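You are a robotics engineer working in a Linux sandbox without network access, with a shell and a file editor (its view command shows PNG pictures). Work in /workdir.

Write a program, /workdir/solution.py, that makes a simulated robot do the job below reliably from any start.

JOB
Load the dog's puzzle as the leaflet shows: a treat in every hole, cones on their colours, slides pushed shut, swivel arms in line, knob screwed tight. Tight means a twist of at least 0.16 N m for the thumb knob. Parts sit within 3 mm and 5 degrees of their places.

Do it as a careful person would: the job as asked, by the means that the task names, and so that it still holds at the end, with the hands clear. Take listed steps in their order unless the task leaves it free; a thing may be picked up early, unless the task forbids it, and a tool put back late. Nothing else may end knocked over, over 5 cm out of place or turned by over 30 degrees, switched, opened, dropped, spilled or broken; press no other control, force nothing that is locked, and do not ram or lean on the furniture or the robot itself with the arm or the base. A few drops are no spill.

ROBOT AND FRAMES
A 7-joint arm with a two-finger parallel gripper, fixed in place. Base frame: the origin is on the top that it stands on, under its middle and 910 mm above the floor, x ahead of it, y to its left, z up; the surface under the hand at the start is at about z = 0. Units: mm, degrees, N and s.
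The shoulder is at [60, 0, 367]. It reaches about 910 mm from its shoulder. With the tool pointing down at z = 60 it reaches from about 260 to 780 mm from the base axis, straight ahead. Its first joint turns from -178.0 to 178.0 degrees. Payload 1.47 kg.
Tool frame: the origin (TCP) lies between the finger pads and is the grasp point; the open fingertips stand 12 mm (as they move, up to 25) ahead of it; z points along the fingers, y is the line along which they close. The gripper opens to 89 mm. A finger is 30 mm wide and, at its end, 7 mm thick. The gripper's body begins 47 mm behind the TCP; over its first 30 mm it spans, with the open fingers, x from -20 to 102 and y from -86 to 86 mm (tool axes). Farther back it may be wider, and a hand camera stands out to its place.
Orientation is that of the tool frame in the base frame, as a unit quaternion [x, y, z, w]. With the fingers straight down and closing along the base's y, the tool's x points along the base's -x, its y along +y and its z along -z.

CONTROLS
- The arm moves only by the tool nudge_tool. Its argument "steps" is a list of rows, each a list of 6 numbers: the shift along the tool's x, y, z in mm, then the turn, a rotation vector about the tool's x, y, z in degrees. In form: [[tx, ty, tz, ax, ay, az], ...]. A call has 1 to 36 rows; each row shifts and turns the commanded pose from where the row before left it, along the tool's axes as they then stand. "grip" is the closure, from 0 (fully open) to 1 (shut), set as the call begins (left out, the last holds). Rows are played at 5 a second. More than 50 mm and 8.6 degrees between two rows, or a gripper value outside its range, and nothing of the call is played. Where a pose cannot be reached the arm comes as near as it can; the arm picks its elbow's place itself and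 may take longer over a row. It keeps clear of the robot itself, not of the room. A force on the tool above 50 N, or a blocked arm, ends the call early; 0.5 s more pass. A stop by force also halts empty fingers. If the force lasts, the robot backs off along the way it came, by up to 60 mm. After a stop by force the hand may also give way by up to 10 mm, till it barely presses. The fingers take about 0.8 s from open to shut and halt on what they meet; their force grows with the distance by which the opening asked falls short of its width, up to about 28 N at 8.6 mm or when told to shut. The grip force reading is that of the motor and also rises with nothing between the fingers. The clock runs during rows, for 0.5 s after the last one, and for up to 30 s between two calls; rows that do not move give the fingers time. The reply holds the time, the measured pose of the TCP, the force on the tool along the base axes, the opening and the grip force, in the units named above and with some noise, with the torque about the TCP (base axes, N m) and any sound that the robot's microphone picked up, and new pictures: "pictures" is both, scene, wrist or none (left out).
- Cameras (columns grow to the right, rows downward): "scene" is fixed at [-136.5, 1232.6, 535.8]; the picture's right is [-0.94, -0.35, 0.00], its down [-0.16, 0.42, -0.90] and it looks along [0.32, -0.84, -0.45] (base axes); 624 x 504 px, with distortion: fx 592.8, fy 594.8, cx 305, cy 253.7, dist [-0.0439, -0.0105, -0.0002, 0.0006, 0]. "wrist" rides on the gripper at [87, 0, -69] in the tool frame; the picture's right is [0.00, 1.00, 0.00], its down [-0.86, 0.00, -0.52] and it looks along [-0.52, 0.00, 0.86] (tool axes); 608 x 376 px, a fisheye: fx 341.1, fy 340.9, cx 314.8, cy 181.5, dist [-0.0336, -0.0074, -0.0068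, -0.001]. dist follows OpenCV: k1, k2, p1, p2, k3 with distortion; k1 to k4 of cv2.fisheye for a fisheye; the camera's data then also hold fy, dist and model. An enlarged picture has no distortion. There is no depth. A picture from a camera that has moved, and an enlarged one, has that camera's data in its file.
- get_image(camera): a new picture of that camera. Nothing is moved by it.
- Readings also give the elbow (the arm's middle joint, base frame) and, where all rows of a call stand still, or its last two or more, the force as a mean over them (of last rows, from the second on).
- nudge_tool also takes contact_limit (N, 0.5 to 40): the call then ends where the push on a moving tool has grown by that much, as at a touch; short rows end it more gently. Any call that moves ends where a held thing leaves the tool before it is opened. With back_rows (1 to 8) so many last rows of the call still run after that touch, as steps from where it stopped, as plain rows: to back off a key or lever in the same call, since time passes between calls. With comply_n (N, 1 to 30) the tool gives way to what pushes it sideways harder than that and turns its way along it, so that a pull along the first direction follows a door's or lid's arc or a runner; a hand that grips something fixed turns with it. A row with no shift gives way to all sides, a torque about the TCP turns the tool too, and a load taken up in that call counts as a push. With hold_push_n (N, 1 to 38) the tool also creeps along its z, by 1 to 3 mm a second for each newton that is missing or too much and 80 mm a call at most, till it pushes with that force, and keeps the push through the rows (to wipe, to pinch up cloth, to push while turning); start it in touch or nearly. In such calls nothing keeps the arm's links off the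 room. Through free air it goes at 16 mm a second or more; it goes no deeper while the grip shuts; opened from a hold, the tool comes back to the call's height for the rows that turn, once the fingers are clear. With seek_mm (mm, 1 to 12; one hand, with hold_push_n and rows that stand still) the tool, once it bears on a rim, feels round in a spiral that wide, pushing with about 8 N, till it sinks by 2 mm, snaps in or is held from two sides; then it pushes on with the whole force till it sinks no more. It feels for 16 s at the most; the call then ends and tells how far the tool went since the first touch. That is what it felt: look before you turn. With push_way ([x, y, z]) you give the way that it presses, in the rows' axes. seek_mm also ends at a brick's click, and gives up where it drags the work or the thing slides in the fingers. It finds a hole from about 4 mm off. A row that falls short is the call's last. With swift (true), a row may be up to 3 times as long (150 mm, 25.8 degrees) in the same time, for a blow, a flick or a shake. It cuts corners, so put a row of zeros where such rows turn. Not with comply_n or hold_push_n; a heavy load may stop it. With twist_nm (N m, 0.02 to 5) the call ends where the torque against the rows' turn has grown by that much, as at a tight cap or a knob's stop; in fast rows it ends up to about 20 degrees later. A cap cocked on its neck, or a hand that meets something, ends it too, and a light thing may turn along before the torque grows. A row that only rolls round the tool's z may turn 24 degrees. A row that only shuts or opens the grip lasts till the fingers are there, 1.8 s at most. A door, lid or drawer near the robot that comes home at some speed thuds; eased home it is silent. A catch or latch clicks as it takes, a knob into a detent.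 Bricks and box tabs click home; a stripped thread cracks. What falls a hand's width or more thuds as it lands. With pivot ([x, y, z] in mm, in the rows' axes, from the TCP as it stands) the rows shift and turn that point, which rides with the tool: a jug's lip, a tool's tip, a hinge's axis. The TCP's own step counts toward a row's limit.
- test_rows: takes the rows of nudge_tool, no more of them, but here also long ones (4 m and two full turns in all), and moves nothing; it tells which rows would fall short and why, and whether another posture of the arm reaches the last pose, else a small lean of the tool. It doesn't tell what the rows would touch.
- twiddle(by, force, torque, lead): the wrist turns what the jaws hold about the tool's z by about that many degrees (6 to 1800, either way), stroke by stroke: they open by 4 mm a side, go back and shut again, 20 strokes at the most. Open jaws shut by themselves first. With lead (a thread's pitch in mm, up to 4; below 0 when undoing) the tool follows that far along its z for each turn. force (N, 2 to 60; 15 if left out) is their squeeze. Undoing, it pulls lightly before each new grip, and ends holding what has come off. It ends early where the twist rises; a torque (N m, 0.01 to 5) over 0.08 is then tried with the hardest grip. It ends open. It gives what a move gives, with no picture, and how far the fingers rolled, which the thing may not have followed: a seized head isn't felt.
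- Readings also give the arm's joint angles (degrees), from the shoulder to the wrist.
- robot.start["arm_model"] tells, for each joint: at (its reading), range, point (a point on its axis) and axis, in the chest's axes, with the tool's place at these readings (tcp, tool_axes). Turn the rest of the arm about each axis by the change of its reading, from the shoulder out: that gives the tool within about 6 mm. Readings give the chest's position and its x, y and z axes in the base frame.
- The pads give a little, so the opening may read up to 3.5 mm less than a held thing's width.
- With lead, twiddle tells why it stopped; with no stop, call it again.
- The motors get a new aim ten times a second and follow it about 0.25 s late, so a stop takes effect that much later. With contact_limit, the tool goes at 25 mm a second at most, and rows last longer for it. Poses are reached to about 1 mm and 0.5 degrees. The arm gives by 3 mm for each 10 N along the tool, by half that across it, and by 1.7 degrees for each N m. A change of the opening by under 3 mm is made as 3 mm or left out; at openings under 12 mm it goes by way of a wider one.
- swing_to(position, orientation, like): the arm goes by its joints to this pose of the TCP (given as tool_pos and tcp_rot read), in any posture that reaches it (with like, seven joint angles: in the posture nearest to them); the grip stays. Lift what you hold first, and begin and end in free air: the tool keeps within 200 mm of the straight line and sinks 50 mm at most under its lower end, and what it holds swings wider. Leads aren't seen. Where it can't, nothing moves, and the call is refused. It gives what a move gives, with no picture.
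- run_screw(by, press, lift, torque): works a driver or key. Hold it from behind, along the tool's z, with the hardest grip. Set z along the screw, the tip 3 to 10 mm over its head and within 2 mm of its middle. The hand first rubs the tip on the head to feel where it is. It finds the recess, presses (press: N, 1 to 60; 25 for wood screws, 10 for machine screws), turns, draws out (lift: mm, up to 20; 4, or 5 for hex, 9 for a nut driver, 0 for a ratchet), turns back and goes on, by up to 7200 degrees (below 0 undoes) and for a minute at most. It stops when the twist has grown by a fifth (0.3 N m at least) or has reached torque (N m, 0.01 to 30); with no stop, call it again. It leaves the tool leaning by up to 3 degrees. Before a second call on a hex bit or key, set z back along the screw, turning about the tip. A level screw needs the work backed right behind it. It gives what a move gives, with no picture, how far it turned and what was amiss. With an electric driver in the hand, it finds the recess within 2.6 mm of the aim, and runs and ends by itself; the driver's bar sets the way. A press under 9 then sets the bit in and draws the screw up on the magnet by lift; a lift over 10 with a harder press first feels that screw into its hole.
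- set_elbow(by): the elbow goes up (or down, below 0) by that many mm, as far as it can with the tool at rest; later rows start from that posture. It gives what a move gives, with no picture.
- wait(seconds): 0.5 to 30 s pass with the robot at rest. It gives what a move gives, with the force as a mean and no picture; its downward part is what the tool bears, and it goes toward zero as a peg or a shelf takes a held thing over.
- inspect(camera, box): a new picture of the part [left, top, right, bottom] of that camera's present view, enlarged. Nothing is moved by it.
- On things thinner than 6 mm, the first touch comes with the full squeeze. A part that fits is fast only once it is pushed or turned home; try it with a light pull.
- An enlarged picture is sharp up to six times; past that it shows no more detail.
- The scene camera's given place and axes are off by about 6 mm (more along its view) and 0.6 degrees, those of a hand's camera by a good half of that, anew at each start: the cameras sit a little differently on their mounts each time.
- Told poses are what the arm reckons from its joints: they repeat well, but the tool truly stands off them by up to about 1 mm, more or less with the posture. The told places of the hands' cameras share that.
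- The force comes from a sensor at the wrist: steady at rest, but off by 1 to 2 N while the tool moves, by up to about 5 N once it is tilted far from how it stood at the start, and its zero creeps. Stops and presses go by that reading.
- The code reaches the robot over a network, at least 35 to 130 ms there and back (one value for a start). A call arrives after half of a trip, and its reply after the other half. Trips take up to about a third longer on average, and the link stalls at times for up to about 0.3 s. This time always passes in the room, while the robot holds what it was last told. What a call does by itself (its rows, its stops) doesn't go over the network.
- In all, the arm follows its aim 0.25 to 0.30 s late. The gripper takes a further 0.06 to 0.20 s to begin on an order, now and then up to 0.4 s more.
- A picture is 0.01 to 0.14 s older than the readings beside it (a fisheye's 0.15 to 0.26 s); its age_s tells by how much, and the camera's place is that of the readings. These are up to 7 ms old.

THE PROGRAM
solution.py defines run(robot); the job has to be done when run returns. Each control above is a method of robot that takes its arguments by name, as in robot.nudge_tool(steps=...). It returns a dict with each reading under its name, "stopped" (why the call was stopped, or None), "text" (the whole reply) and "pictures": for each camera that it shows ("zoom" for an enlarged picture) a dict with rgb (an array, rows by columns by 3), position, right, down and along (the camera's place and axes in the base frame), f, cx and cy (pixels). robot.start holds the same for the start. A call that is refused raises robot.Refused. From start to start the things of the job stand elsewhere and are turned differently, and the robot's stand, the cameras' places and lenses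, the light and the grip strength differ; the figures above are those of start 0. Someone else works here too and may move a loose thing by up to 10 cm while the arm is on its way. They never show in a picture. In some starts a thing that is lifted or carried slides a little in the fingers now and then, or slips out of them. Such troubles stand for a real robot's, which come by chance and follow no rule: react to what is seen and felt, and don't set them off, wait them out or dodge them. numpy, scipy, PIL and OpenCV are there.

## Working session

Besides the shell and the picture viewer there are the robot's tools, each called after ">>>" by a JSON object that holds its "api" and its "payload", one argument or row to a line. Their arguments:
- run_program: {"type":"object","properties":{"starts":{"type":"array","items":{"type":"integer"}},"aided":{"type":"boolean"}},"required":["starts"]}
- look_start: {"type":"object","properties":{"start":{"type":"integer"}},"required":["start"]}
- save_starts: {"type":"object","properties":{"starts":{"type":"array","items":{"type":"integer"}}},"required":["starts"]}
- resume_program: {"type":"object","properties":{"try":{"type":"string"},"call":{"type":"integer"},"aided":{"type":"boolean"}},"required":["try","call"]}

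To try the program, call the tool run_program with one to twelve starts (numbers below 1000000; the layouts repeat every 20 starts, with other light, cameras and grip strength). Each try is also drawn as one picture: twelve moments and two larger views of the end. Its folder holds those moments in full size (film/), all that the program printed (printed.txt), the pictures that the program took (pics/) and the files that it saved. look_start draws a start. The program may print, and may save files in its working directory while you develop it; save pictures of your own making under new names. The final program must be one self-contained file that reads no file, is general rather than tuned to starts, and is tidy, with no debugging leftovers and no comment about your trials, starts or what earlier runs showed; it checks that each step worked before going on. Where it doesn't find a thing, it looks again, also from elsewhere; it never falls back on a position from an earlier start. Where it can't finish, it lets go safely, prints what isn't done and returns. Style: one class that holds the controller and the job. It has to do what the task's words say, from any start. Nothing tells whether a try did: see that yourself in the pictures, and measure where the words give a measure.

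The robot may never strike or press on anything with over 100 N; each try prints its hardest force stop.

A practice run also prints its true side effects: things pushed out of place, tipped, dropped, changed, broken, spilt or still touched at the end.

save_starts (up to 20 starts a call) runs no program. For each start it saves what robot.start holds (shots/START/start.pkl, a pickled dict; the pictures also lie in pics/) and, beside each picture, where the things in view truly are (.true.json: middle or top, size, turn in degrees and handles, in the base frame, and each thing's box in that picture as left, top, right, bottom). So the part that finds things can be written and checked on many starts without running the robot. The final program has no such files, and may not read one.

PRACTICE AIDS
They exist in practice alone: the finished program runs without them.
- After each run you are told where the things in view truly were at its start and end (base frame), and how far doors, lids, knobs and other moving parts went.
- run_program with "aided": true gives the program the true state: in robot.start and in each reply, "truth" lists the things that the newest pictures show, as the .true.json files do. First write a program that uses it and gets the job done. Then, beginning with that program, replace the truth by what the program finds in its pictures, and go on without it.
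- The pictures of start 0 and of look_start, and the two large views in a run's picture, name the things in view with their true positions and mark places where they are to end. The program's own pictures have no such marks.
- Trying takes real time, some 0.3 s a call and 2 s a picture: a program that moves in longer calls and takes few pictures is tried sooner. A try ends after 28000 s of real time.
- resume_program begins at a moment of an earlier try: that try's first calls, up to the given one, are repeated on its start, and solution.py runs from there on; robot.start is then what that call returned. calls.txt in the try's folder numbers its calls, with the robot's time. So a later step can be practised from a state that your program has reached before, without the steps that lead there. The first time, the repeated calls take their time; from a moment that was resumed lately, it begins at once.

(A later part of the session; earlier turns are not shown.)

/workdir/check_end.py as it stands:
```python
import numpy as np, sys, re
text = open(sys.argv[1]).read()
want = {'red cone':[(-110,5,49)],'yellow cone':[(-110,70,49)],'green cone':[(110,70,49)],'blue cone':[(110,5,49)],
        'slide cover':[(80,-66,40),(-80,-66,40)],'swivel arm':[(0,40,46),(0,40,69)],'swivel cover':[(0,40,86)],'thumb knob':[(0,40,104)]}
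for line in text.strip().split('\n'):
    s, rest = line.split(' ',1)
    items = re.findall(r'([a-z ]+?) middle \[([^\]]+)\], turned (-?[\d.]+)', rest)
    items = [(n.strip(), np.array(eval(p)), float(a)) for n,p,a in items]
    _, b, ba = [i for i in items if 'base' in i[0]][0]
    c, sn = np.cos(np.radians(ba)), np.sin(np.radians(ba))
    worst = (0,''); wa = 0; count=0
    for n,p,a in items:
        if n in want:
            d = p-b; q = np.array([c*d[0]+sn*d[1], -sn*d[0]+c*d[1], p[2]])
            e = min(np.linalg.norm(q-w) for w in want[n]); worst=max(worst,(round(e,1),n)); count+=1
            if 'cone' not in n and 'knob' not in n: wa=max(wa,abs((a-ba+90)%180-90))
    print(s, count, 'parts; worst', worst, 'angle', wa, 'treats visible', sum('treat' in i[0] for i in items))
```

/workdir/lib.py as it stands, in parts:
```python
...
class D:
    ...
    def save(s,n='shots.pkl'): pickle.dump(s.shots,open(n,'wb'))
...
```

>>> {"api": "run_program", "payload": {
  "starts": [210,211,212,213,214,215,216,217,218,219]
}}

```text
start 210: the program ran to its end; ended at 1537 s after 953 calls; force stops 0; side effects: none; picture: runs/062_start210/film.png
truly, at the start (base frame, mm): dog puzzle base middle [254.0, 220.0, 52.0], turned -91.0 degrees; dog treat middle [405.0, 618.0, 18.0], turned -27.0 degrees; dog treat middle [306.0, 428.0, 8.0], turned -172.0 degrees; dog treat middle [51.0, 577.0, 8.0], turned -36.0 degrees; dog treat middle [183.0, 782.0, 8.0], turned 159.0 degrees; dog treat middle [353.0, 461.0, 8.0], turned -151.0 degrees; dog treat middle [440.0, 251.0, 8.0], turned -100.0 degrees; dog treat middle [463.0, 469.0, 8.0], turned -168.0 degrees; dog treat middle [180.0, 698.0, 18.0], turned -54.0 degrees; dog treat middle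 [67.0, 356.0, 8.0], turned 157.0 degrees; dog treat middle [116.0, 628.0, 8.0], turned 179.0 degrees; red cone middle [427.0, 387.0, 25.0], turned 176.0 degrees; yellow cone middle [342.0, 562.0, 35.0], turned -4.0 degrees; green cone middle [275.0, 589.0, 35.0], turned -139.0 degrees; blue cone middle [463.0, 635.0, 30.0], turned -95.0 degrees; slide cover middle [296.0, -151.0, 24.0], turned 143.0 degrees
truly, at the end (base frame, mm): dog puzzle base middle [254.0, 220.0, 52.0], turned -91.0 degrees; red cone middle [261.0, 330.0, 49.0], turned 174.0 degrees; yellow cone middle [325.0, 329.0, 49.0], turned -1.0 degrees; green cone middle [322.0, 109.0, 49.0], turned -134.0 degrees; blue cone middle [257.0, 109.0, 49.0], turned -21.0 degrees; slide cover middle [187.0, 139.0, 40.0], turned -91.0 degrees; slide cover middle [188.0, 301.0, 40.0], turned -91.0 degrees; swivel arm middle [294.0, 220.0, 46.0], turned -91.0 degrees; swivel arm middle [293.0, 219.0, 69.0], turned -91.0 degrees; swivel cover middle [294.0, 220.0, 86.0], turned 89.0 degrees; thumb knob middle [294.0, 219.0, 104.0], turned -32.0 degrees; dog puzzle leaflet middle [622.0, 316.0, 133.0], turned -84.0 degrees
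The puzzle is loaded.

start 211: the program ran to its end; ended at 1700 s after 988 calls; force stops 0; side effects: none; picture: runs/062_start211/film.png
truly, at the start (base frame, mm): dog puzzle base middle [260.0, 79.0, 52.0], turned -92.0 degrees; dog treat middle [266.0, 654.0, 8.0], turned 43.0 degrees; dog treat middle [261.0, 470.0, 18.0], turned -100.0 degrees; dog treat middle [408.0, 592.0, 18.0], turned -51.0 degrees; dog treat middle [228.0, 275.0, 8.0], turned 44.0 degrees; dog treat middle [243.0, 385.0, 12.0], turned -108.0 degrees; dog treat middle [456.0, 352.0, 8.0], turned -162.0 degrees; dog treat middle [410.0, 214.0, 8.0], turned 119.0 degrees; dog treat middle [320.0, 347.0, 8.0], turned 168.0 degrees; dog treat middle [491.0, 406.0, 8.0], turned -94.0 degrees; dog treat middle [114.0, 643.0, 8.0], turned 37.0 degrees; red cone middle [244.0, 715.0, 25.0], turned 155.0 degrees; yellow cone middle [77.0, 359.0, 25.0], turned -69.0 degrees; green cone middle [607.0, 449.0, 25.0], turned -99.0 degrees; blue cone middle [152.0, 330.0, 25.0], turned 168.0 degrees; slide cover middle [234.0, -347.0, 24.0], turned -173.0 degrees
truly, at the end (base frame, mm): dog puzzle base middle [259.0, 79.0, 52.0], turned -92.0 degrees; red cone middle [268.0, 188.0, 49.0], turned -54.0 degrees; yellow cone middle [333.0, 186.0, 49.0], turned -66.0 degrees; green cone middle [326.0, -33.0, 49.0], turned -174.0 degrees; blue cone middle [261.0, -32.0, 49.0], turned -178.0 degrees; slide cover middle [196.0, 162.0, 40.0], turned -92.0 degrees; slide cover middle [190.0, 0.0, 40.0], turned -92.0 degrees; swivel arm middle [300.0, 77.0, 69.0], turned 88.0 degrees; swivel arm middle [300.0, 78.0, 46.0], turned 88.0 degrees; swivel cover middle [300.0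, 77.0, 86.0], turned 88.0 degrees; thumb knob middle [299.0, 77.0, 104.0], turned 134.0 degrees; dog puzzle leaflet middle [654.0, 197.0, 133.0], turned -89.0 degrees; biscuit barrel lid middle [640.0, -200.0, 189.0], turned -120.0 degrees
The puzzle is loaded.

start 212: the program ran to its end; ended at 1737 s after 1094 calls; force stops 0; side effects: none; picture: runs/062_start212/film.png
truly, at the start (base frame, mm): dog puzzle base middle [312.0, -42.0, 52.0], turned -140.0 degrees; dog treat middle [266.0, 225.0, 8.0], turned -120.0 degrees; dog treat middle [807.0, 96.0, 8.0], turned -108.0 degrees; dog treat middle [565.0, 397.0, 8.0], turned -63.0 degrees; dog treat middle [616.0, 377.0, 18.0], turned 10.0 degrees; dog treat middle [515.0, -58.0, 8.0], turned 36.0 degrees; dog treat middle [522.0, 263.0, 18.0], turned -42.0 degrees; dog treat middle [441.0, 182.0, 8.0], turned -96.0 degrees; dog treat middle [518.0, 55.0, 8.0], turned -147.0 degrees; dog treat middle [572.0, -16.0, 8.0], turned -122.0 degrees; dog treat middle [547.0, 93.0, 8.0], turned 148.0 degrees; red cone middle [677.0, 190.0, 35.0], turned 2.0 degrees; yellow cone middle [492.0, 365.0, 25.0], turned -12.0 degrees; green cone middle [699.0, 343.0, 30.0], turned -58.0 degrees; blue cone middle [620.0, -72.0, 25.0], turned 29.0 degrees; slide cover middle [222.0, -470.0, 14.0], turned -141.0 degrees
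truly, at the end (base frame, mm): dog puzzle base middle [312.0, -42.0, 52.0], turned -140.0 degrees; red cone middle [400.0, 24.0, 49.0], turned -4.0 degrees; yellow cone middle [441.0, -25.0, 49.0], turned -18.0 degrees; green cone middle [273.0, -167.0, 49.0], turned -22.0 degrees; blue cone middle [231.0, -117.0, 49.0], turned -94.0 degrees; slide cover middle [207.0, -44.0, 40.0], turned 40.0 degrees; slide cover middle [332.0, 60.0, 40.0], turned -140.0 degrees; swivel arm middle [338.0, -73.0, 46.0], turned -140.0 degrees; swivel arm middle [338.0, -73.0, 69.0], turned 40.0 degrees; swivel cover middle [338.0, -73.0, 86.0], turned -140.0 degrees; thumb knob middle [338.0, -73.0, 104.0], turned -166.0 degrees; dog puzzle leaflet middle [709.0, -207.0, 133.0], turned -134.0 degrees
A part has slipped from the fingers (green).
The puzzle is loaded.

start 213: the program ran to its end; ended at 1765 s after 1052 calls; force stops 0; side effects: none; picture: runs/062_start213/film.png
truly, at the start (base frame, mm): dog puzzle base middle [275.0, 102.0, 52.0], turned -87.0 degrees; dog treat middle [32.0, 267.0, 8.0], turned -144.0 degrees; dog treat middle [389.0, 310.0, 8.0], turned 40.0 degrees; dog treat middle [465.0, 254.0, 8.0], turned -175.0 degrees; dog treat middle [368.0, 359.0, 8.0], turned 58.0 degrees; dog treat middle [465.0, 311.0, 8.0], turned -78.0 degrees; dog treat middle [77.0, 625.0, 8.0], turned -86.0 degrees; dog treat middle [288.0, 342.0, 8.0], turned -35.0 degrees; dog treat middle [313.0, 289.0, 8.0], turned -78.0 degrees; dog treat middle [194.0, 354.0, 8.0], turned 40.0 degrees; dog treat middle [113.0, 396.0, 8.0], turned -45.0 degrees; red cone middle [442.0, 144.0, 25.0], turned -176.0 degrees; yellow cone middle [413.0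, 479.0, 35.0], turned 26.0 degrees; green cone middle [559.0, 524.0, 25.0], turned 142.0 degrees; blue cone middle [243.0, 466.0, 35.0], turned 105.0 degrees; slide cover middle [485.0, -224.0, 14.0], turned 8.0 degrees
truly, at the end (base frame, mm): dog puzzle base middle [275.0, 102.0, 52.0], turned -87.0 degrees; red cone middle [275.0, 212.0, 49.0], turned -178.0 degrees; yellow cone middle [340.0, 215.0, 49.0], turned 30.0 degrees; green cone middle [349.0, -5.0, 49.0], turned 34.0 degrees; blue cone middle [284.0, -7.0, 49.0], turned 141.0 degrees; slide cover middle [213.0, 18.0, 40.0], turned 93.0 degrees; slide cover middle [204.0, 180.0, 40.0], turned 93.0 degrees; swivel arm middle [314.0, 103.0, 46.0], turned -88.0 degrees; swivel arm middle [315.0, 104.0, 69.0], turned -87.0 degrees; swivel cover middle [315.0, 104.0, 86.0], turned -87.0 degrees; thumb knob middle [315.0, 104.0, 104.0], turned 46.0 degrees; dog puzzle leaflet middle [612.0, 245.0, 133.0], turned -86.0 degrees
The puzzle is loaded.

start 214: the program ran to its end; ended at 1753 s after 1061 calls; force stops 0; side effects: none; picture: runs/062_start214/film.png
truly, at the start (base frame, mm): dog puzzle base middle [292.0, 180.0, 52.0], turned -88.0 degrees; dog treat middle [276.0, 609.0, 18.0], turned 129.0 degrees; dog treat middle [280.0, 502.0, 18.0], turned 177.0 degrees; dog treat middle [425.0, 377.0, 8.0], turned -104.0 degrees; dog treat middle [86.0, 564.0, 8.0], turned 150.0 degrees; dog treat middle [387.0, 709.0, 18.0], turned 49.0 degrees; dog treat middle [317.0, 658.0, 18.0], turned 115.0 degrees; dog treat middle [175.0, 384.0, 8.0], turned -139.0 degrees; dog treat middle [511.0, 605.0, 8.0], turned -29.0 degrees; dog treat middle [458.0, 464.0, 8.0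], turned -48.0 degrees; dog treat middle [228.0, 665.0, 18.0], turned 76.0 degrees; red cone middle [347.0, 404.0, 25.0], turned 11.0 degrees; yellow cone middle [269.0, 421.0, 25.0], turned 115.0 degrees; green cone middle [-28.0, 390.0, 25.0], turned 136.0 degrees; blue cone middle [458.0, 303.0, 25.0], turned -96.0 degrees; slide cover middle [297.0, -241.0, 22.0], turned 58.0 degrees
truly, at the end (base frame, mm): dog puzzle base middle [233.0, 191.0, 52.0], turned -86.0 degrees; red cone middle [231.0, 302.0, 49.0], turned 14.0 degrees; yellow cone middle [296.0, 305.0, 49.0], turned 123.0 degrees; green cone middle [310.0, 86.0, 49.0], turned 58.0 degrees; blue cone middle [246.0, 82.0, 49.0], turned 148.0 degrees; slide cover middle [162.0, 268.0, 40.0], turned -86.0 degrees; slide cover middle [173.0, 106.0, 40.0], turned -86.0 degrees; swivel arm middle [274.0, 194.0, 69.0], turned 94.0 degrees; swivel arm middle [273.0, 194.0, 46.0], turned -86.0 degrees; swivel cover middle [274.0, 194.0, 86.0], turned -86.0 degrees; thumb knob middle [273.0, 194.0, 104.0], turned 71.0 degrees; dog puzzle leaflet middle [640.0, 329.0, 133.0], turned -83.0 degrees
The puzzle is loaded.

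start 215: the program ran to its end; ended at 1582 s after 954 calls; force stops 0; side effects: none; picture: runs/062_start215/film.png
truly, at the start (base frame, mm): dog puzzle base middle [264.0, -8.0, 52.0], turned -90.0 degrees; dog treat middle [274.0, 418.0, 18.0], turned -107.0 degrees; dog treat middle [228.0, 562.0, 8.0], turned -89.0 degrees; dog treat middle [332.0, 230.0, 8.0], turned 71.0 degrees; dog treat middle [79.0, 348.0, 8.0], turned 13.0 degrees; dog treat middle [62.0, 449.0, 8.0], turned 150.0 degrees; dog treat middle [330.0, 335.0, 18.0], turned -133.0 degrees; dog treat middle [204.0, 195.0, 8.0], turned -163.0 degrees; dog treat middle [363.0, 182.0, 8.0], turned 161.0 degrees; dog treat middle [448.0, 294.0, 12.0], turned -150.0 degrees; dog treat middle [82.0, 283.0, 8.0], turned -169.0 degrees; red cone middle [78.0, 558.0, 25.0], turned -139.0 degrees; yellow cone middle [445.0, 184.0, 25.0], turned -82.0 degrees; green cone middle [167.0, 461.0, 35.0], turned 68.0 degrees; blue cone middle [457.0, 422.0, 30.0], turned 108.0 degrees; slide cover middle [267.0, -447.0, 19.0], turned -58.0 degrees
truly, at the end (base frame, mm): dog puzzle base middle [264.0, -9.0, 52.0], turned -90.0 degrees; red cone middle [268.0, 101.0, 49.0], turned -141.0 degrees; yellow cone middle [334.0, 102.0, 49.0], turned -82.0 degrees; green cone middle [334.0, -118.0, 49.0], turned 10.0 degrees; blue cone middle [269.0, -119.0, 49.0], turned -163.0 degrees; slide cover middle [197.0, 72.0, 40.0], turned -90.0 degrees; slide cover middle [197.0, -90.0, 40.0], turned 90.0 degrees; swivel arm middle [304.0, -8.0, 69.0], turned -90.0 degrees; swivel arm middle [304.0, -8.0, 46.0], turned -90.0 degrees; swivel cover middle [304.0, -8.0, 86.0], turned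 90.0 degrees; thumb knob middle [304.0, -8.0, 104.0], turned 150.0 degrees; dog puzzle leaflet middle [640.0, 123.0, 133.0], turned -84.0 degrees; biscuit barrel lid middle [640.0, -300.0, 189.0], turned -120.0 degrees
The puzzle is loaded.

start 216: the program ran to its end; ended at 1669 s after 1007 calls; force stops 0; side effects: none; picture: runs/062_start216/film.png
truly, at the start (base frame, mm): dog puzzle base middle [256.0, 133.0, 52.0], turned -93.0 degrees; dog treat middle [402.0, 579.0, 18.0], turned -131.0 degrees; dog treat middle [323.0, 618.0, 18.0], turned -162.0 degrees; dog treat middle [535.0, 608.0, 8.0], turned -129.0 degrees; dog treat middle [272.0, 594.0, 18.0], turned -59.0 degrees; dog treat middle [538.0, 492.0, 8.0], turned 84.0 degrees; dog treat middle [84.0, 416.0, 8.0], turned 46.0 degrees; dog treat middle [65.0, 478.0, 8.0], turned 100.0 degrees; dog treat middle [282.0, 340.0, 8.0], turned -141.0 degrees; dog treat middle [475.0, 285.0, 8.0], turned 124.0 degrees; dog treat middle [231.0, 464.0, 18.0], turned -72.0 degrees; red cone middle [172.0, 621.0, 35.0], turned -55.0 degrees; yellow cone middle [415.0, 298.0, 25.0], turned -57.0 degrees; green cone middle [72.0, 303.0, 25.0], turned 16.0 degrees; blue cone middle [164.0, 356.0, 25.0], turned 31.0 degrees; slide cover middle [280.0, -182.0, 24.0], turned -134.0 degrees
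truly, at the end (base frame, mm): dog puzzle base middle [256.0, 133.0, 52.0], turned -93.0 degrees; dog treat middle [323.0, 618.0, 18.0], turned -162.0 degrees; dog treat middle [333.0, 239.0, 27.0], turned -64.0 degrees; dog treat middle [538.0, 492.0, 8.0], turned 84.0 degrees; dog treat middle [179.0, 417.0, 8.0], turned 39.0 degrees; dog treat middle [267.0, 243.0, 27.0], turned 103.0 degrees; dog treat middle [252.0, 24.0, 27.0], turned -150.0 degrees; dog treat middle [475.0, 285.0, 8.0], turned 124.0 degrees; dog treat middle [319.0, 20.0, 27.0], turned -68.0 degrees; red cone middle [172.0, 621.0, 35.0], turned -55.0 degrees; yellow cone middle [415.0, 298.0, 25.0], turned -57.0 degrees; green cone middle [72.0, 303.0, 25.0], turned 16.0 degrees; blue cone middle [113.0, 153.0, 21.0], turned 162.0 degrees; slide cover middle [194.0, 217.0, 40.0], turned -93.0 degrees; slide cover middle [186.0, 56.0, 40.0], turned -93.0 degrees; swivel arm middle [191.0, -112.0, 22.0], turned -90.0 degrees
A part has slipped from the fingers (blue).
Not done: blue cone, green cone, yellow cone, red cone, lower swivel arm, left treat in the lower arm, right treat in the lower arm, upper swivel arm, left treat in the upper arm, right treat in the upper arm, lid, knob

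start 217: the program ran to its end; ended at 1762 s after 1005 calls; force stops 0; side effects: none; picture: runs/062_start217/film.png
truly, at the start (base frame, mm): dog puzzle base middle [261.0, 110.0, 52.0], turned -77.0 degrees; dog treat middle [261.0, 319.0, 8.0], turned -37.0 degrees; dog treat middle [189.0, 590.0, 18.0], turned -92.0 degrees; dog treat middle [208.0, 334.0, 8.0], turned 94.0 degrees; dog treat middle [239.0, 721.0, 8.0], turned 158.0 degrees; dog treat middle [-12.0, 459.0, 8.0], turned 45.0 degrees; dog treat middle [361.0, 314.0, 8.0], turned -164.0 degrees; dog treat middle [152.0, 393.0, 11.0], turned 84.0 degrees; dog treat middle [31.0, 293.0, 8.0], turned 4.0 degrees; dog treat middle [540.0, 546.0, 8.0], turned -115.0 degrees; dog treat middle [171.0, 688.0, 8.0], turned 1.0 degrees; red cone middle [442.0, 437.0, 35.0], turned -169.0 degrees; yellow cone middle [317.0, 411.0, 35.0], turned -108.0 degrees; green cone middle [451.0, 154.0, 25.0], turned 131.0 degrees; blue cone middle [404.0, 591.0, 35.0], turned 60.0 degrees; slide cover middle [231.0, -366.0, 14.0], turned -123.0 degrees
truly, at the end (base frame, mm): dog puzzle base middle [261.0, 110.0, 52.0], turned -77.0 degrees; red cone middle [242.0, 219.0, 49.0], turned -133.0 degrees; yellow cone middle [305.0, 233.0, 49.0], turned -114.0 degrees; green cone middle [354.0, 18.0, 49.0], turned 126.0 degrees; blue cone middle [291.0, 4.0, 49.0], turned 56.0 degrees; slide cover middle [214.0, 16.0, 40.0], turned -77.0 degrees; slide cover middle [178.0, 174.0, 40.0], turned -77.0 degrees; swivel arm middle [301.0, 119.0, 46.0], turned -77.0 degrees; swivel arm middle [300.0, 119.0, 69.0], turned 103.0 degrees; swivel cover middle [301.0, 119.0, 86.0], turned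 -77.0 degrees; thumb knob middle [300.0, 119.0, 104.0], turned -84.0 degrees; dog puzzle leaflet middle [616.0, 238.0, 133.0], turned -95.0 degrees
The puzzle is loaded.

start 218: the program ran to its end; ended at 1674 s after 989 calls; force stops 0; side effects: none; picture: runs/062_start218/film.png
truly, at the start (base frame, mm): dog puzzle base middle [245.0, 19.0, 52.0], turned -92.0 degrees; dog treat middle [218.0, 220.0, 8.0], turned -159.0 degrees; dog treat middle [58.0, 460.0, 8.0], turned -126.0 degrees; dog treat middle [487.0, 17.0, 8.0], turned -77.0 degrees; dog treat middle [107.0, 248.0, 8.0], turned 38.0 degrees; dog treat middle [491.0, 265.0, 8.0], turned -76.0 degrees; dog treat middle [300.0, 318.0, 18.0], turned 178.0 degrees; dog treat middle [286.0, 415.0, 18.0], turned 144.0 degrees; dog treat middle [386.0, 346.0, 18.0], turned 146.0 degrees; dog treat middle [32.0, 228.0, 8.0], turned 157.0 degrees; dog treat middle [70.0, 370.0, 8.0], turned 151.0 degrees; red cone middle [120.0, 349.0, 21.0], turned -74.0 degrees; yellow cone middle [129.0, 564.0, 25.0], turned 101.0 degrees; green cone middle [387.0, 467.0, 35.0], turned 51.0 degrees; blue cone middle [306.0, 240.0, 25.0], turned -130.0 degrees; slide cover middle [357.0, -451.0, 14.0], turned -76.0 degrees
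truly, at the end (base frame, mm): dog puzzle base middle [245.0, 19.0, 52.0], turned -92.0 degrees; red cone middle [253.0, 129.0, 49.0], turned -2.0 degrees; yellow cone middle [318.0, 127.0, 49.0], turned 99.0 degrees; green cone middle [312.0, -94.0, 49.0], turned 91.0 degrees; blue cone middle [247.0, -91.0, 49.0], turned -82.0 degrees; slide cover middle [182.0, 102.0, 40.0], turned 88.0 degrees; slide cover middle [176.0, -60.0, 40.0], turned 88.0 degrees; swivel arm middle [284.0, 18.0, 46.0], turned -92.0 degrees; swivel arm middle [285.0, 17.0, 69.0], turned -92.0 degrees; swivel cover middle [285.0, 17.0, 86.0], turned 88.0 degrees; thumb knob middle [285.0, 18.0, 104.0], turned -77.0 degrees; dog puzzle leaflet middle [644.0, 138.0, 133.0], turned -84.0 degrees; biscuit barrel lid middle [640.0, -300.0, 189.0], turned -120.0 degrees
The puzzle is loaded.

start 219: the program ran to its end; ended at 1581 s after 973 calls; force stops 0; side effects: none; picture: runs/062_start219/film.png
truly, at the start (base frame, mm): dog puzzle base middle [252.0, 91.0, 52.0], turned -85.0 degrees; dog treat middle [-10.0, 488.0, 8.0], turned 168.0 degrees; dog treat middle [335.0, 589.0, 18.0], turned 98.0 degrees; dog treat middle [392.0, 355.0, 8.0], turned 133.0 degrees; dog treat middle [24.0, 293.0, 8.0], turned 150.0 degrees; dog treat middle [298.0, 409.0, 18.0], turned -60.0 degrees; dog treat middle [376.0, 574.0, 18.0], turned -85.0 degrees; dog treat middle [410.0, 296.0, 8.0], turned -59.0 degrees; dog treat middle [444.0, 380.0, 12.0], turned 26.0 degrees; dog treat middle [440.0, 209.0, 8.0], turned -166.0 degrees; dog treat middle [40.0, 525.0, 8.0], turned 116.0 degrees; red cone middle [164.0, 331.0, 25.0], turned 33.0 degrees; yellow cone middle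 [493.0, 483.0, 25.0], turned 106.0 degrees; green cone middle [199.0, 433.0, 35.0], turned -13.0 degrees; blue cone middle [265.0, 596.0, 35.0], turned 101.0 degrees; slide cover middle [481.0, -316.0, 14.0], turned -160.0 degrees
truly, at the end (base frame, mm): dog puzzle base middle [252.0, 91.0, 52.0], turned -85.0 degrees; red cone middle [246.0, 201.0, 49.0], turned -7.0 degrees; yellow cone middle [311.0, 208.0, 49.0], turned 111.0 degrees; green cone middle [332.0, -12.0, 49.0], turned -55.0 degrees; blue cone middle [266.0, -18.0, 49.0], turned 102.0 degrees; slide cover middle [178.0, 166.0, 40.0], turned -85.0 degrees; slide cover middle [194.0, 5.0, 40.0], turned 95.0 degrees; swivel arm middle [291.0, 94.0, 46.0], turned -85.0 degrees; swivel arm middle [292.0, 95.0, 69.0], turned -85.0 degrees; swivel cover middle [292.0, 94.0, 86.0], turned -85.0 degrees; thumb knob middle [291.0, 95.0, 104.0], turned 73.0 degrees; dog puzzle leaflet middle [653.0, 241.0, 133.0], turned -94.0 degrees
The puzzle is loaded.
```

View /workdir/runs/062_start216/film.png

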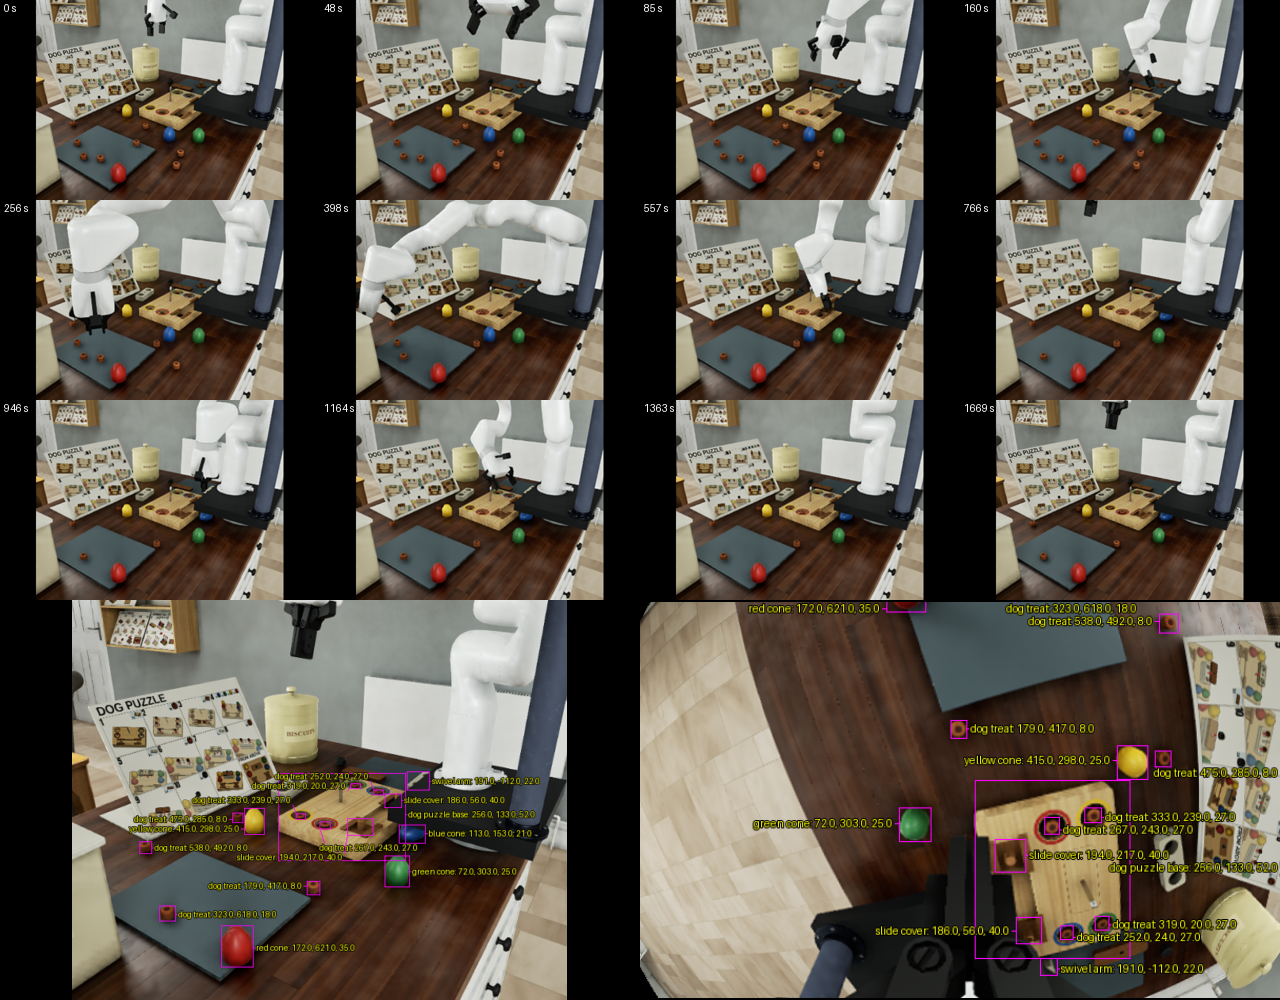

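View /workdir/runs/062_start214/film.png

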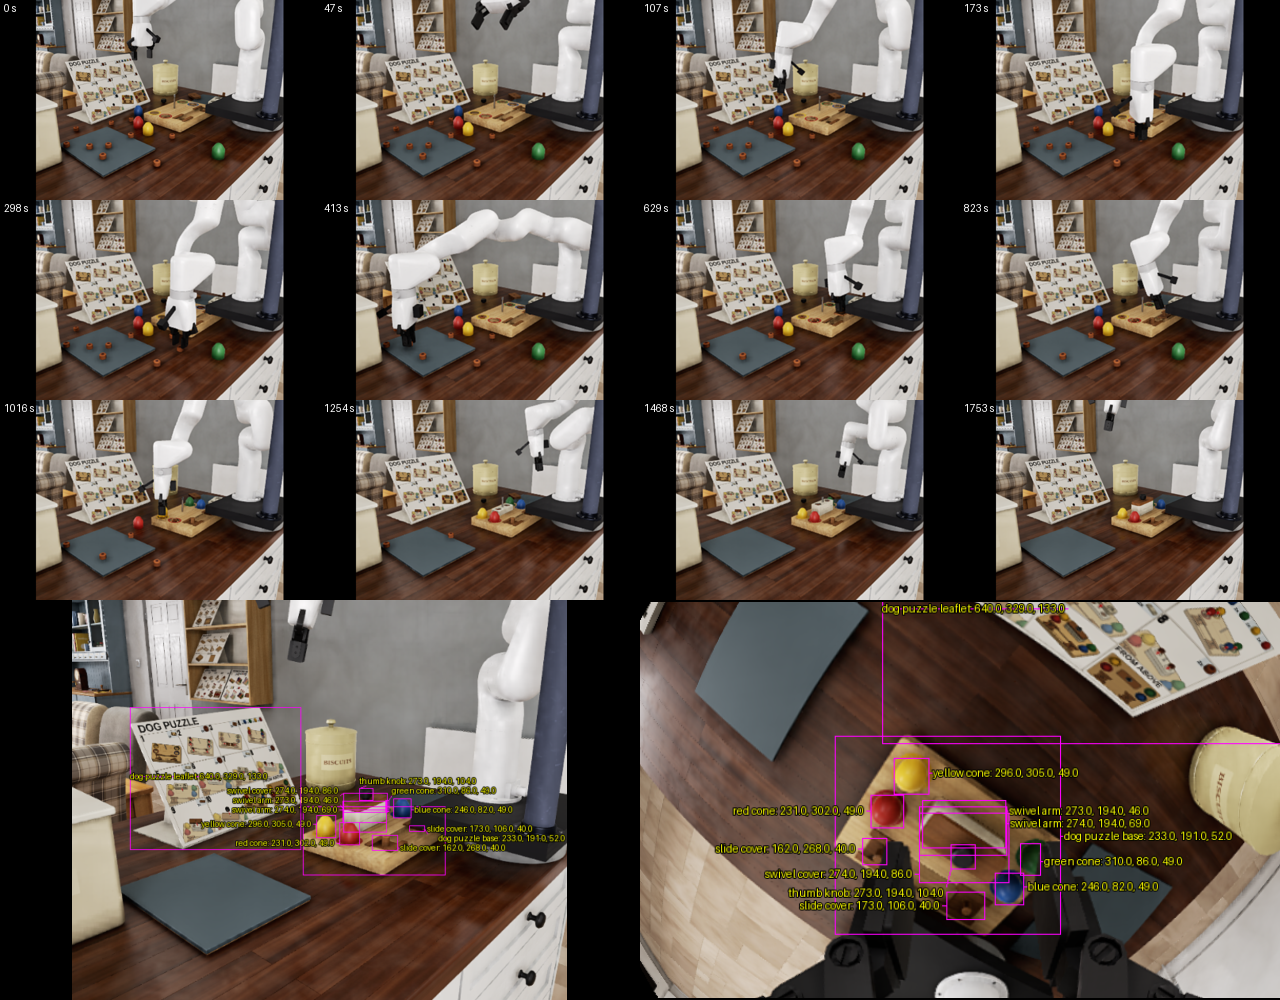

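```bash
cd /workdir && cp solution.py solution_062.py && tail -n 130 runs/062_start216/calls.txt | tr '\n' ';' ; ls runs/062_start216/pics | tail -40 | tr '\n' ' '; cat dbg.py x_full.py
```

```text
878 1441.5 s wait;879 1441.7 s get_image;880 1443.1 s inspect;881 1447.6 s swing_to;882 1448.8 s wait;883 1448.9 s get_image;884 1451.2 s inspect;885 1455.2 s swing_to;886 1457.0 s nudge_tool;887 1458.3 s wait;888 1458.4 s get_image;889 1459.7 s inspect;890 1464.2 s nudge_tool;891 1466.6 s swing_to;892 1467.9 s wait;893 1468.0 s get_image;894 1469.6 s inspect;895 1472.5 s nudge_tool;896 1473.7 s wait;897 1473.8 s get_image;898 1475.5 s inspect;899 1477.9 s swing_to;900 1479.1 s wait;901 1479.3 s get_image;902 1480.8 s inspect;903 1486.7 s nudge_tool;904 1487.9 s wait;905 1489.5 s nudge_tool;906 1490.7 s wait;907 1490.8 s get_image;908 1492.3 s inspect;909 1494.7 s swing_to;910 1496.0 s wait;911 1496.1 s get_image;912 1497.8 s inspect;913 1507.1 s nudge_tool;914 1508.4 s wait;915 1510.3 s swing_to;916 1511.5 s wait;917 1511.6 s get_image;918 1513.0 s inspect;919 1515.5 s swing_to;920 1516.7 s wait;921 1516.8 s get_image;922 1518.2 s inspect;923 1522.8 s swing_to;924 1524.9 s nudge_tool;925 1526.1 s wait;926 1526.2 s get_image;927 1528.0 s inspect;928 1532.8 s nudge_tool;929 1535.2 s swing_to;930 1536.5 s wait;931 1536.6 s get_image;932 1538.2 s inspect;933 1542.6 s nudge_tool;934 1543.8 s wait;935 1545.8 s swing_to;936 1547.0 s wait;937 1547.1 s get_image;938 1548.6 s inspect;939 1550.5 s nudge_tool;940 1552.8 s swing_to;941 1555.0 s swing_to;942 1556.2 s wait;943 1556.4 s get_image;944 1557.6 s inspect;945 1560.1 s swing_to;946 1561.3 s wait;947 1561.5 s get_image;948 1562.7 s inspect;949 1567.8 s nudge_tool;950 1569.0 s wait;951 1570.5 s nudge_tool;952 1571.7 s wait;953 1571.8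 s get_image;954 1573.2 s inspect;955 1575.7 s swing_to;956 1576.9 s wait;957 1577.0 s get_image;958 1578.4 s inspect;959 1583.3 s swing_to;960 1584.4 s nudge_tool;961 1585.6 s wait;962 1585.7 s get_image;963 1586.9 s inspect;964 1589.8 s nudge_tool;965 1591.3 s nudge_tool;966 1595.8 s nudge_tool;967 1597.0 s wait;968 1597.1 s get_image;969 1599.0 s inspect;970 1601.8 s nudge_tool;971 1603.5 s swing_to;972 1604.7 s wait;973 1604.8 s get_image;974 1606.5 s inspect;975 1611.5 s swing_to;976 1612.7 s wait;977 1612.8 s get_image;978 1614.4 s inspect;979 1619.3 s nudge_tool;980 1620.5 s wait;981 1622.1 s nudge_tool;982 1623.3 s wait;983 1623.5 s get_image;984 1625.0 s inspect;985 1627.5 s swing_to;986 1628.7 s wait;987 1628.8 s get_image;988 1630.3 s inspect;989 1634.4 s swing_to;990 1638.1 s nudge_tool;991 1639.3 s wait;992 1639.4 s get_image;993 1641.2 s inspect;994 1647.3 s nudge_tool;995 1648.9 s swing_to;996 1650.1 s wait;997 1650.2 s get_image;998 1651.9 s inspect;999 1657.0 s swing_to;1000 1658.2 s wait;1001 1658.3 s get_image;1002 1659.8 s inspect;1003 1664.6 s nudge_tool;1004 1665.8 s wait;1005 1668.0 s swing_to;1006 1669.2 s wait;1007 1669.3 s get_image;950_wrist.json 950_wrist.png 951_zoom.json 951_zoom.png 955_wrist.json 955_wrist.png 956_zoom.json 956_zoom.png 959_wrist.json 959_wrist.png 960_zoom.json 960_zoom.png 963_wrist.json 963_wrist.png 964_zoom.json 964_zoom.png 969_wrist.json 969_wrist.png 970_zoom.json 970_zoom.png 973_wrist.json 973_wrist.png 974_zoom.json 974_zoom.png 979_wrist.json 979_wrist.png 980_zoom.json 980_zoom.png 984_wrist.json 984_wrist.png 985_zoom.json 985_zoom.png 989_wrist.json 989_wrist.png 990_zoom.json 990_zoom.png 994_wrist.json 994_wrist.png 995_zoom.json 995_zoom.png 

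# ---- development only
import pickle, time, functools, traceback
np.set_printoptions(precision=1, suppress=True, linewidth=250)
LOG = open('log.txt', 'w'); DEPTH = [0]; VIEWS = []
def brief(v):
    if isinstance(v, np.ndarray):
        if v.shape == (4, 4): return f'<{v[:3,3]} y{heading(v[:,0]):.1f} t{min(tilt(v),180-tilt(v)) if tilt(v)>135 else tilt(v):.1f}>'
        return str(v) if v.size < 13 else f'arr{v.shape}'
    if isinstance(v, Record):
        if hasattr(v, 'rgb'): return f'v{v.n}'
        if hasattr(v, 'name'): return v.name
        if hasattr(v, 'corners'): return getattr(v, 'colour', 'body')
        return '{' + ' '.join(f'{k}={brief(x)}' for k, x in vars(v).items() if k in ('kind', 'pose', 'offset', 'cost', 'direct', 'merit', 'hold', 'misfit')) + '}'
    if isinstance(v, (list, tuple)): return '[' + ','.join(brief(x) for x in v[:8]) + ']'
    if isinstance(v, (float, np.floating)): return f'{v:.2f}'
    return str(v)[:60]
def log(*a): print('  ' * DEPTH[0], *a, file=LOG, flush=True, sep='')
def traced(name, head=False):
    f = getattr(PuzzleLoader, name, None)
    if f is None: return
    @functools.wraps(f)
    def g(self, *a, **k):
        t = time.process_time()
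        args = ' '.join([brief(x) for x in a] + [f'{n}={brief(x)}' for n, x in k.items() if n not in ('cover', 'axes', 'slack')])
        if head: log(f'>{name} {args} @{self.state["t"]} #{CALLS[0]}'); DEPTH[0] += 1
        try: r = f(self, *a, **k)
        finally: DEPTH[0] -= head
        log(f'<{name} ' if head else f'{name} {args} ', '-> ', brief(r), f' ({time.process_time()-t:.1f})')
        return r
    setattr(PuzzleLoader, name, g)
CALLS = [0]
class Spy:
    def __init__(s, r): s.r = r; s.start = r.start; s.Refused = r.Refused
    def __getattr__(s, n):
        def g(**k):
            try: r = getattr(s.r, n)(**k)
            except s.r.Refused as e: log(f'!! {n} refused {np.array(k.get("position",0))} {np.array(k.get("like",0))} {str(e)[:200]}'); raise
            CALLS[0] += 1
            extra = [l for l in r['text'].split('\n') if any(w in l for w in ('sound', 'heard', 'microphone', 'thud', 'click'))]
            if n == 'wait' and 0.7 < s.__dict__.get('last', 0) < 0.82: log(f'. rest w{r.get("gripper_width")} {r.get("grasp_force")}N')
            s.last = k.get('grip', 0)
            if r.get('stopped') or extra or 'grip' in k or n == 'twiddle':
                log(f'. #{CALLS[0]} {n} g={k.get("grip",-1):.2f} {r.get("tool_pos")} F{r.get("ft_force")} w{r.get("gripper_width")} {r.get("grasp_force")}N {(r.get("stopped") or "")[:110]} {extra or ""} {r.get("fingers rolled","")}')
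            return r
        return g
_record = PuzzleLoader.record
def record(self, picture):
    v = _record(self, picture); v.n = len(VIEWS)
    VIEWS.append(None)
    pickle.dump(dict(pic=picture, state={k: self.state[k] for k in ('tool_pos', 'tcp_rot', 'gripper_width', 'joint angles')}, held=self.held and dict(kind=self.held.kind, offset=self.held.offset), hand_eye=self.hand_eye, base=self.base, balance=self.balance, call=CALLS[0],
                     loose=[dict(kind=p.kind, pose=p.pose) for p in self.loose], seated=[getattr(s, 'name', '') for s in self.seated]), open(f'v{v.n:03d}.pkl', 'wb'))
    return v
PuzzleLoader.record = record
for n in 'look_round calibrate study fill pick place set_aside find_base tighten align check line_up push_shut drag coax make_room'.split(): traced(n, True)
for n in 'measure plan see_base see_held lower best_stroke best_put'.split(): traced(n)
_fit = PuzzleLoader.fit
def fit(self, model, pose, views, *a, **k):
    r = _fit(self, model, pose, views, *a, **k)
    import sys
    fr = sys._getframe(1)
    while fr.f_code.co_name in ('fit_part', '<listcomp>'): fr = fr.f_back
    who = fr.f_code.co_name
    if who == 'see_seat': SEAT.append(round(r[1], 2))
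    elif who not in ('recognise', 'measure', 'lies_there'): log(f'fit {who} {brief(views)} {r[1]:.2f} d{gap(pose, r[0])}')
    return r
PuzzleLoader.fit = fit
SEAT = []
_see_seat = PuzzleLoader.see_seat
def see_seat(self, seat):
    SEAT.clear(); r = _see_seat(self, seat)
    log(f'fit see_seat [v{len(VIEWS)-1}] {max(SEAT):.2f} n{len(SEAT)} first {SEAT[0]} ', '' if r is None else gap(self.base @ seat.pose, r))
    return r
PuzzleLoader.see_seat = see_seat
_travel = PuzzleLoader.travel
def travel(self, *goal):
    r = _travel(self, *goal)
    if not r: log('travel failed ', brief(goal))
    return r
PuzzleLoader.travel = travel
_plan = PuzzleLoader.plan
def plan(self, part, seat, attempt):
    pickle.dump(dict(room=self.elbow_room.astype(np.float16), ground=self.ground.astype(np.uint8), top=self.tabletop, loose=[vars(p) for p in self.loose], i=[p is part for p in self.loose].index(True), base=self.base, seat=seat.name, balked=self.balked), gzip.open(f'p{CALLS[0]:04d}.pkl', 'wb'))
    return _plan(self, part, seat, attempt)
PuzzleLoader.plan = plan
import gzip

_follow = PuzzleLoader.follow
def follow(self, leg):
    t = self.state['t']; r = _follow(self, leg)
    STAT['straight' if leg.straight else 'glide' if leg.tight.any() else 'swing'] += self.state['t'] - t
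    if not r or leg.cost > 100: log(f'leg {"straight" if leg.straight else "curved"} tight {leg.tight}/{len(leg.poses)} cost {leg.cost:.0f} {self.state["t"]-t:.0f}s -> {r} {brief(leg.poses[-1])}')
    return r
PuzzleLoader.follow = follow
STAT = dict(straight=0, glide=0, swing=0)


def run(robot):
    c = PuzzleLoader(Spy(robot))
    try: c.load()
    except Exception: log(traceback.format_exc()); print('CRASH', traceback.format_exc()[-300:])
    print(c.state['t'], 's', CALLS[0], 'calls', round(time.process_time()), 'cpu', {k: round(v) for k, v in STAT.items()})
```

```bash
cd /workdir && cat > end062.txt <<'EOF'
210 dog puzzle base middle [254.0, 220.0, 52.0], turned -91.0 degrees; red cone middle [261.0, 330.0, 49.0], turned 174.0 degrees; yellow cone middle [325.0, 329.0, 49.0], turned -1.0 degrees; green cone middle [322.0, 109.0, 49.0], turned -134.0 degrees; blue cone middle [257.0, 109.0, 49.0], turned -21.0 degrees; slide cover middle [187.0, 139.0, 40.0], turned -91.0 degrees; slide cover middle [188.0, 301.0, 40.0], turned -91.0 degrees; swivel arm middle [294.0, 220.0, 46.0], turned -91.0 degrees; swivel arm middle [293.0, 219.0, 69.0], turned -91.0 degrees; swivel cover middle [294.0, 220.0, 86.0], turned 89.0 degrees; thumb knob middle [294.0, 219.0, 104.0], turned -32.0 degrees
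211 dog puzzle base middle [259.0, 79.0, 52.0], turned -92.0 degrees; red cone middle [268.0, 188.0, 49.0], turned -54.0 degrees; yellow cone middle [333.0, 186.0, 49.0], turned -66.0 degrees; green cone middle [326.0, -33.0, 49.0], turned -174.0 degrees; blue cone middle [261.0, -32.0, 49.0], turned -178.0 degrees; slide cover middle [196.0, 162.0, 40.0], turned -92.0 degrees; slide cover middle [190.0, 0.0, 40.0], turned -92.0 degrees; swivel arm middle [300.0, 77.0, 69.0], turned 88.0 degrees; swivel arm middle [300.0, 78.0, 46.0], turned 88.0 degrees; swivel cover middle [300.0, 77.0, 86.0], turned 88.0 degrees; thumb knob middle [299.0, 77.0, 104.0], turned 134.0 degrees
212 dog puzzle base middle [312.0, -42.0, 52.0], turned -140.0 degrees; red cone middle [400.0, 24.0, 49.0], turned -4.0 degrees; yellow cone middle [441.0, -25.0, 49.0], turned -18.0 degrees; green cone middle [273.0, -167.0, 49.0], turned -22.0 degrees; blue cone middle [231.0, -117.0, 49.0], turned -94.0 degrees; slide cover middle [207.0, -44.0, 40.0], turned 40.0 degrees; slide cover middle [332.0, 60.0, 40.0], turned -140.0 degrees; swivel arm middle [338.0, -73.0, 46.0], turned -140.0 degrees; swivel arm middle [338.0, -73.0, 69.0], turned 40.0 degrees; swivel cover middle [338.0, -73.0, 86.0], turned -140.0 degrees; thumb knob middle [338.0, -73.0, 104.0], turned -166.0 degrees
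213 dog puzzle base middle [275.0, 102.0, 52.0], turned -87.0 degrees; red cone middle [275.0, 212.0, 49.0], turned -178.0 degrees; yellow cone middle [340.0, 215.0, 49.0], turned 30.0 degrees; green cone middle [349.0, -5.0, 49.0], turned 34.0 degrees; blue cone middle [284.0, -7.0, 49.0], turned 141.0 degrees; slide cover middle [213.0, 18.0, 40.0], turned 93.0 degrees; slide cover middle [204.0, 180.0, 40.0], turned 93.0 degrees; swivel arm middle [314.0, 103.0, 46.0], turned -88.0 degrees; swivel arm middle [315.0, 104.0, 69.0], turned -87.0 degrees; swivel cover middle [315.0, 104.0, 86.0], turned -87.0 degrees; thumb knob middle [315.0, 104.0, 104.0], turned 46.0 degrees
214 dog puzzle base middle [233.0, 191.0, 52.0], turned -86.0 degrees; red cone middle [231.0, 302.0, 49.0], turned 14.0 degrees; yellow cone middle [296.0, 305.0, 49.0], turned 123.0 degrees; green cone middle [310.0, 86.0, 49.0], turned 58.0 degrees; blue cone middle [246.0, 82.0, 49.0], turned 148.0 degrees; slide cover middle [162.0, 268.0, 40.0], turned -86.0 degrees; slide cover middle [173.0, 106.0, 40.0], turned -86.0 degrees; swivel arm middle [274.0, 194.0, 69.0], turned 94.0 degrees; swivel arm middle [273.0, 194.0, 46.0], turned -86.0 degrees; swivel cover middle [274.0, 194.0, 86.0], turned -86.0 degrees; thumb knob middle [273.0, 194.0, 104.0], turned 71.0 degrees
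215 dog puzzle base middle [264.0, -9.0, 52.0], turned -90.0 degrees; red cone middle [268.0, 101.0, 49.0], turned -141.0 degrees; yellow cone middle [334.0, 102.0, 49.0], turned -82.0 degrees; green cone middle [334.0, -118.0, 49.0], turned 10.0 degrees; blue cone middle [269.0, -119.0, 49.0], turned -163.0 degrees; slide cover middle [197.0, 72.0, 40.0], turned -90.0 degrees; slide cover middle [197.0, -90.0, 40.0], turned 90.0 degrees; swivel arm middle [304.0, -8.0, 69.0], turned -90.0 degrees; swivel arm middle [304.0, -8.0, 46.0], turned -90.0 degrees; swivel cover middle [304.0, -8.0, 86.0], turned 90.0 degrees; thumb knob middle [304.0, -8.0, 104.0], turned 150.0 degrees
217 dog puzzle base middle [261.0, 110.0, 52.0], turned -77.0 degrees; red cone middle [242.0, 219.0, 49.0], turned -133.0 degrees; yellow cone middle [305.0, 233.0, 49.0], turned -114.0 degrees; green cone middle [354.0, 18.0, 49.0], turned 126.0 degrees; blue cone middle [291.0, 4.0, 49.0], turned 56.0 degrees; slide cover middle [214.0, 16.0, 40.0], turned -77.0 degrees; slide cover middle [178.0, 174.0, 40.0], turned -77.0 degrees; swivel arm middle [301.0, 119.0, 46.0], turned -77.0 degrees; swivel arm middle [300.0, 119.0, 69.0], turned 103.0 degrees; swivel cover middle [301.0, 119.0, 86.0], turned -77.0 degrees; thumb knob middle [300.0, 119.0, 104.0], turned -84.0 degrees
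218 dog puzzle base middle [245.0, 19.0, 52.0], turned -92.0 degrees; red cone middle [253.0, 129.0, 49.0], turned -2.0 degrees; yellow cone middle [318.0, 127.0, 49.0], turned 99.0 degrees; green cone middle [312.0, -94.0, 49.0], turned 91.0 degrees; blue cone middle [247.0, -91.0, 49.0], turned -82.0 degrees; slide cover middle [182.0, 102.0, 40.0], turned 88.0 degrees; slide cover middle [176.0, -60.0, 40.0], turned 88.0 degrees; swivel arm middle [284.0, 18.0, 46.0], turned -92.0 degrees; swivel arm middle [285.0, 17.0, 69.0], turned -92.0 degrees; swivel cover middle [285.0, 17.0, 86.0], turned 88.0 degrees; thumb knob middle [285.0, 18.0, 104.0], turned -77.0 degrees
219 dog puzzle base middle [252.0, 91.0, 52.0], turned -85.0 degrees; red cone middle [246.0, 201.0, 49.0], turned -7.0 degrees; yellow cone middle [311.0, 208.0, 49.0], turned 111.0 degrees; green cone middle [332.0, -12.0, 49.0], turned -55.0 degrees; blue cone middle [266.0, -18.0, 49.0], turned 102.0 degrees; slide cover middle [178.0, 166.0, 40.0], turned -85.0 degrees; slide cover middle [194.0, 5.0, 40.0], turned 95.0 degrees; swivel arm middle [291.0, 94.0, 46.0], turned -85.0 degrees; swivel arm middle [292.0, 95.0, 69.0], turned -85.0 degrees; swivel cover middle [292.0, 94.0, 86.0], turned -85.0 degrees; thumb knob middle [291.0, 95.0, 104.0], turned 73.0 degrees
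EOF
python check_end.py end062.txt
python - <<'EOF'
from PIL import Image
import glob
fs = sorted(glob.glob('/workdir/runs/062_start214/film/*.png'))[:4]
ims=[Image.open(f) for f in fs]
w,h=ims[0].size
out=Image.new('RGB',(w*2,h*2))
for i,im in enumerate(ims): out.paste(im,((i%2)*w,(i//2)*h))
out.save('/workdir/pics/a.png'); print(fs,out.size)
EOF
cmp solution.py runs/062_start219/solution.py && cmp solution.py runs/061_start200/solution.py && echo same; grep -n -i -E "start [0-9]|trial|earlier run|layout" solution.py
```

```text
210 10 parts; worst (np.float64(2.2), 'slide cover') angle 0 treats visible 0
211 10 parts; worst (np.float64(1.4), 'slide cover') angle 0 treats visible 0
212 10 parts; worst (np.float64(1.7), 'slide cover') angle 0 treats visible 0
213 10 parts; worst (np.float64(1.8), 'slide cover') angle 1.0 treats visible 0
214 10 parts; worst (np.float64(1.8), 'slide cover') angle 0 treats visible 0
215 10 parts; worst (np.float64(1.4), 'slide cover') angle 0 treats visible 0
217 10 parts; worst (np.float64(1.4), 'slide cover') angle 0 treats visible 0
218 10 parts; worst (np.float64(1.4), 'slide cover') angle 0 treats visible 0
219 10 parts; worst (np.float64(1.7), 'yellow cone') angle 0 treats visible 0
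['/workdir/runs/062_start214/film/00_0s.png', '/workdir/runs/062_start214/film/01_47s.png', '/workdir/runs/062_start214/film/02_107s.png', '/workdir/runs/062_start214/film/03_173s.png'] (1280, 800)
same
```

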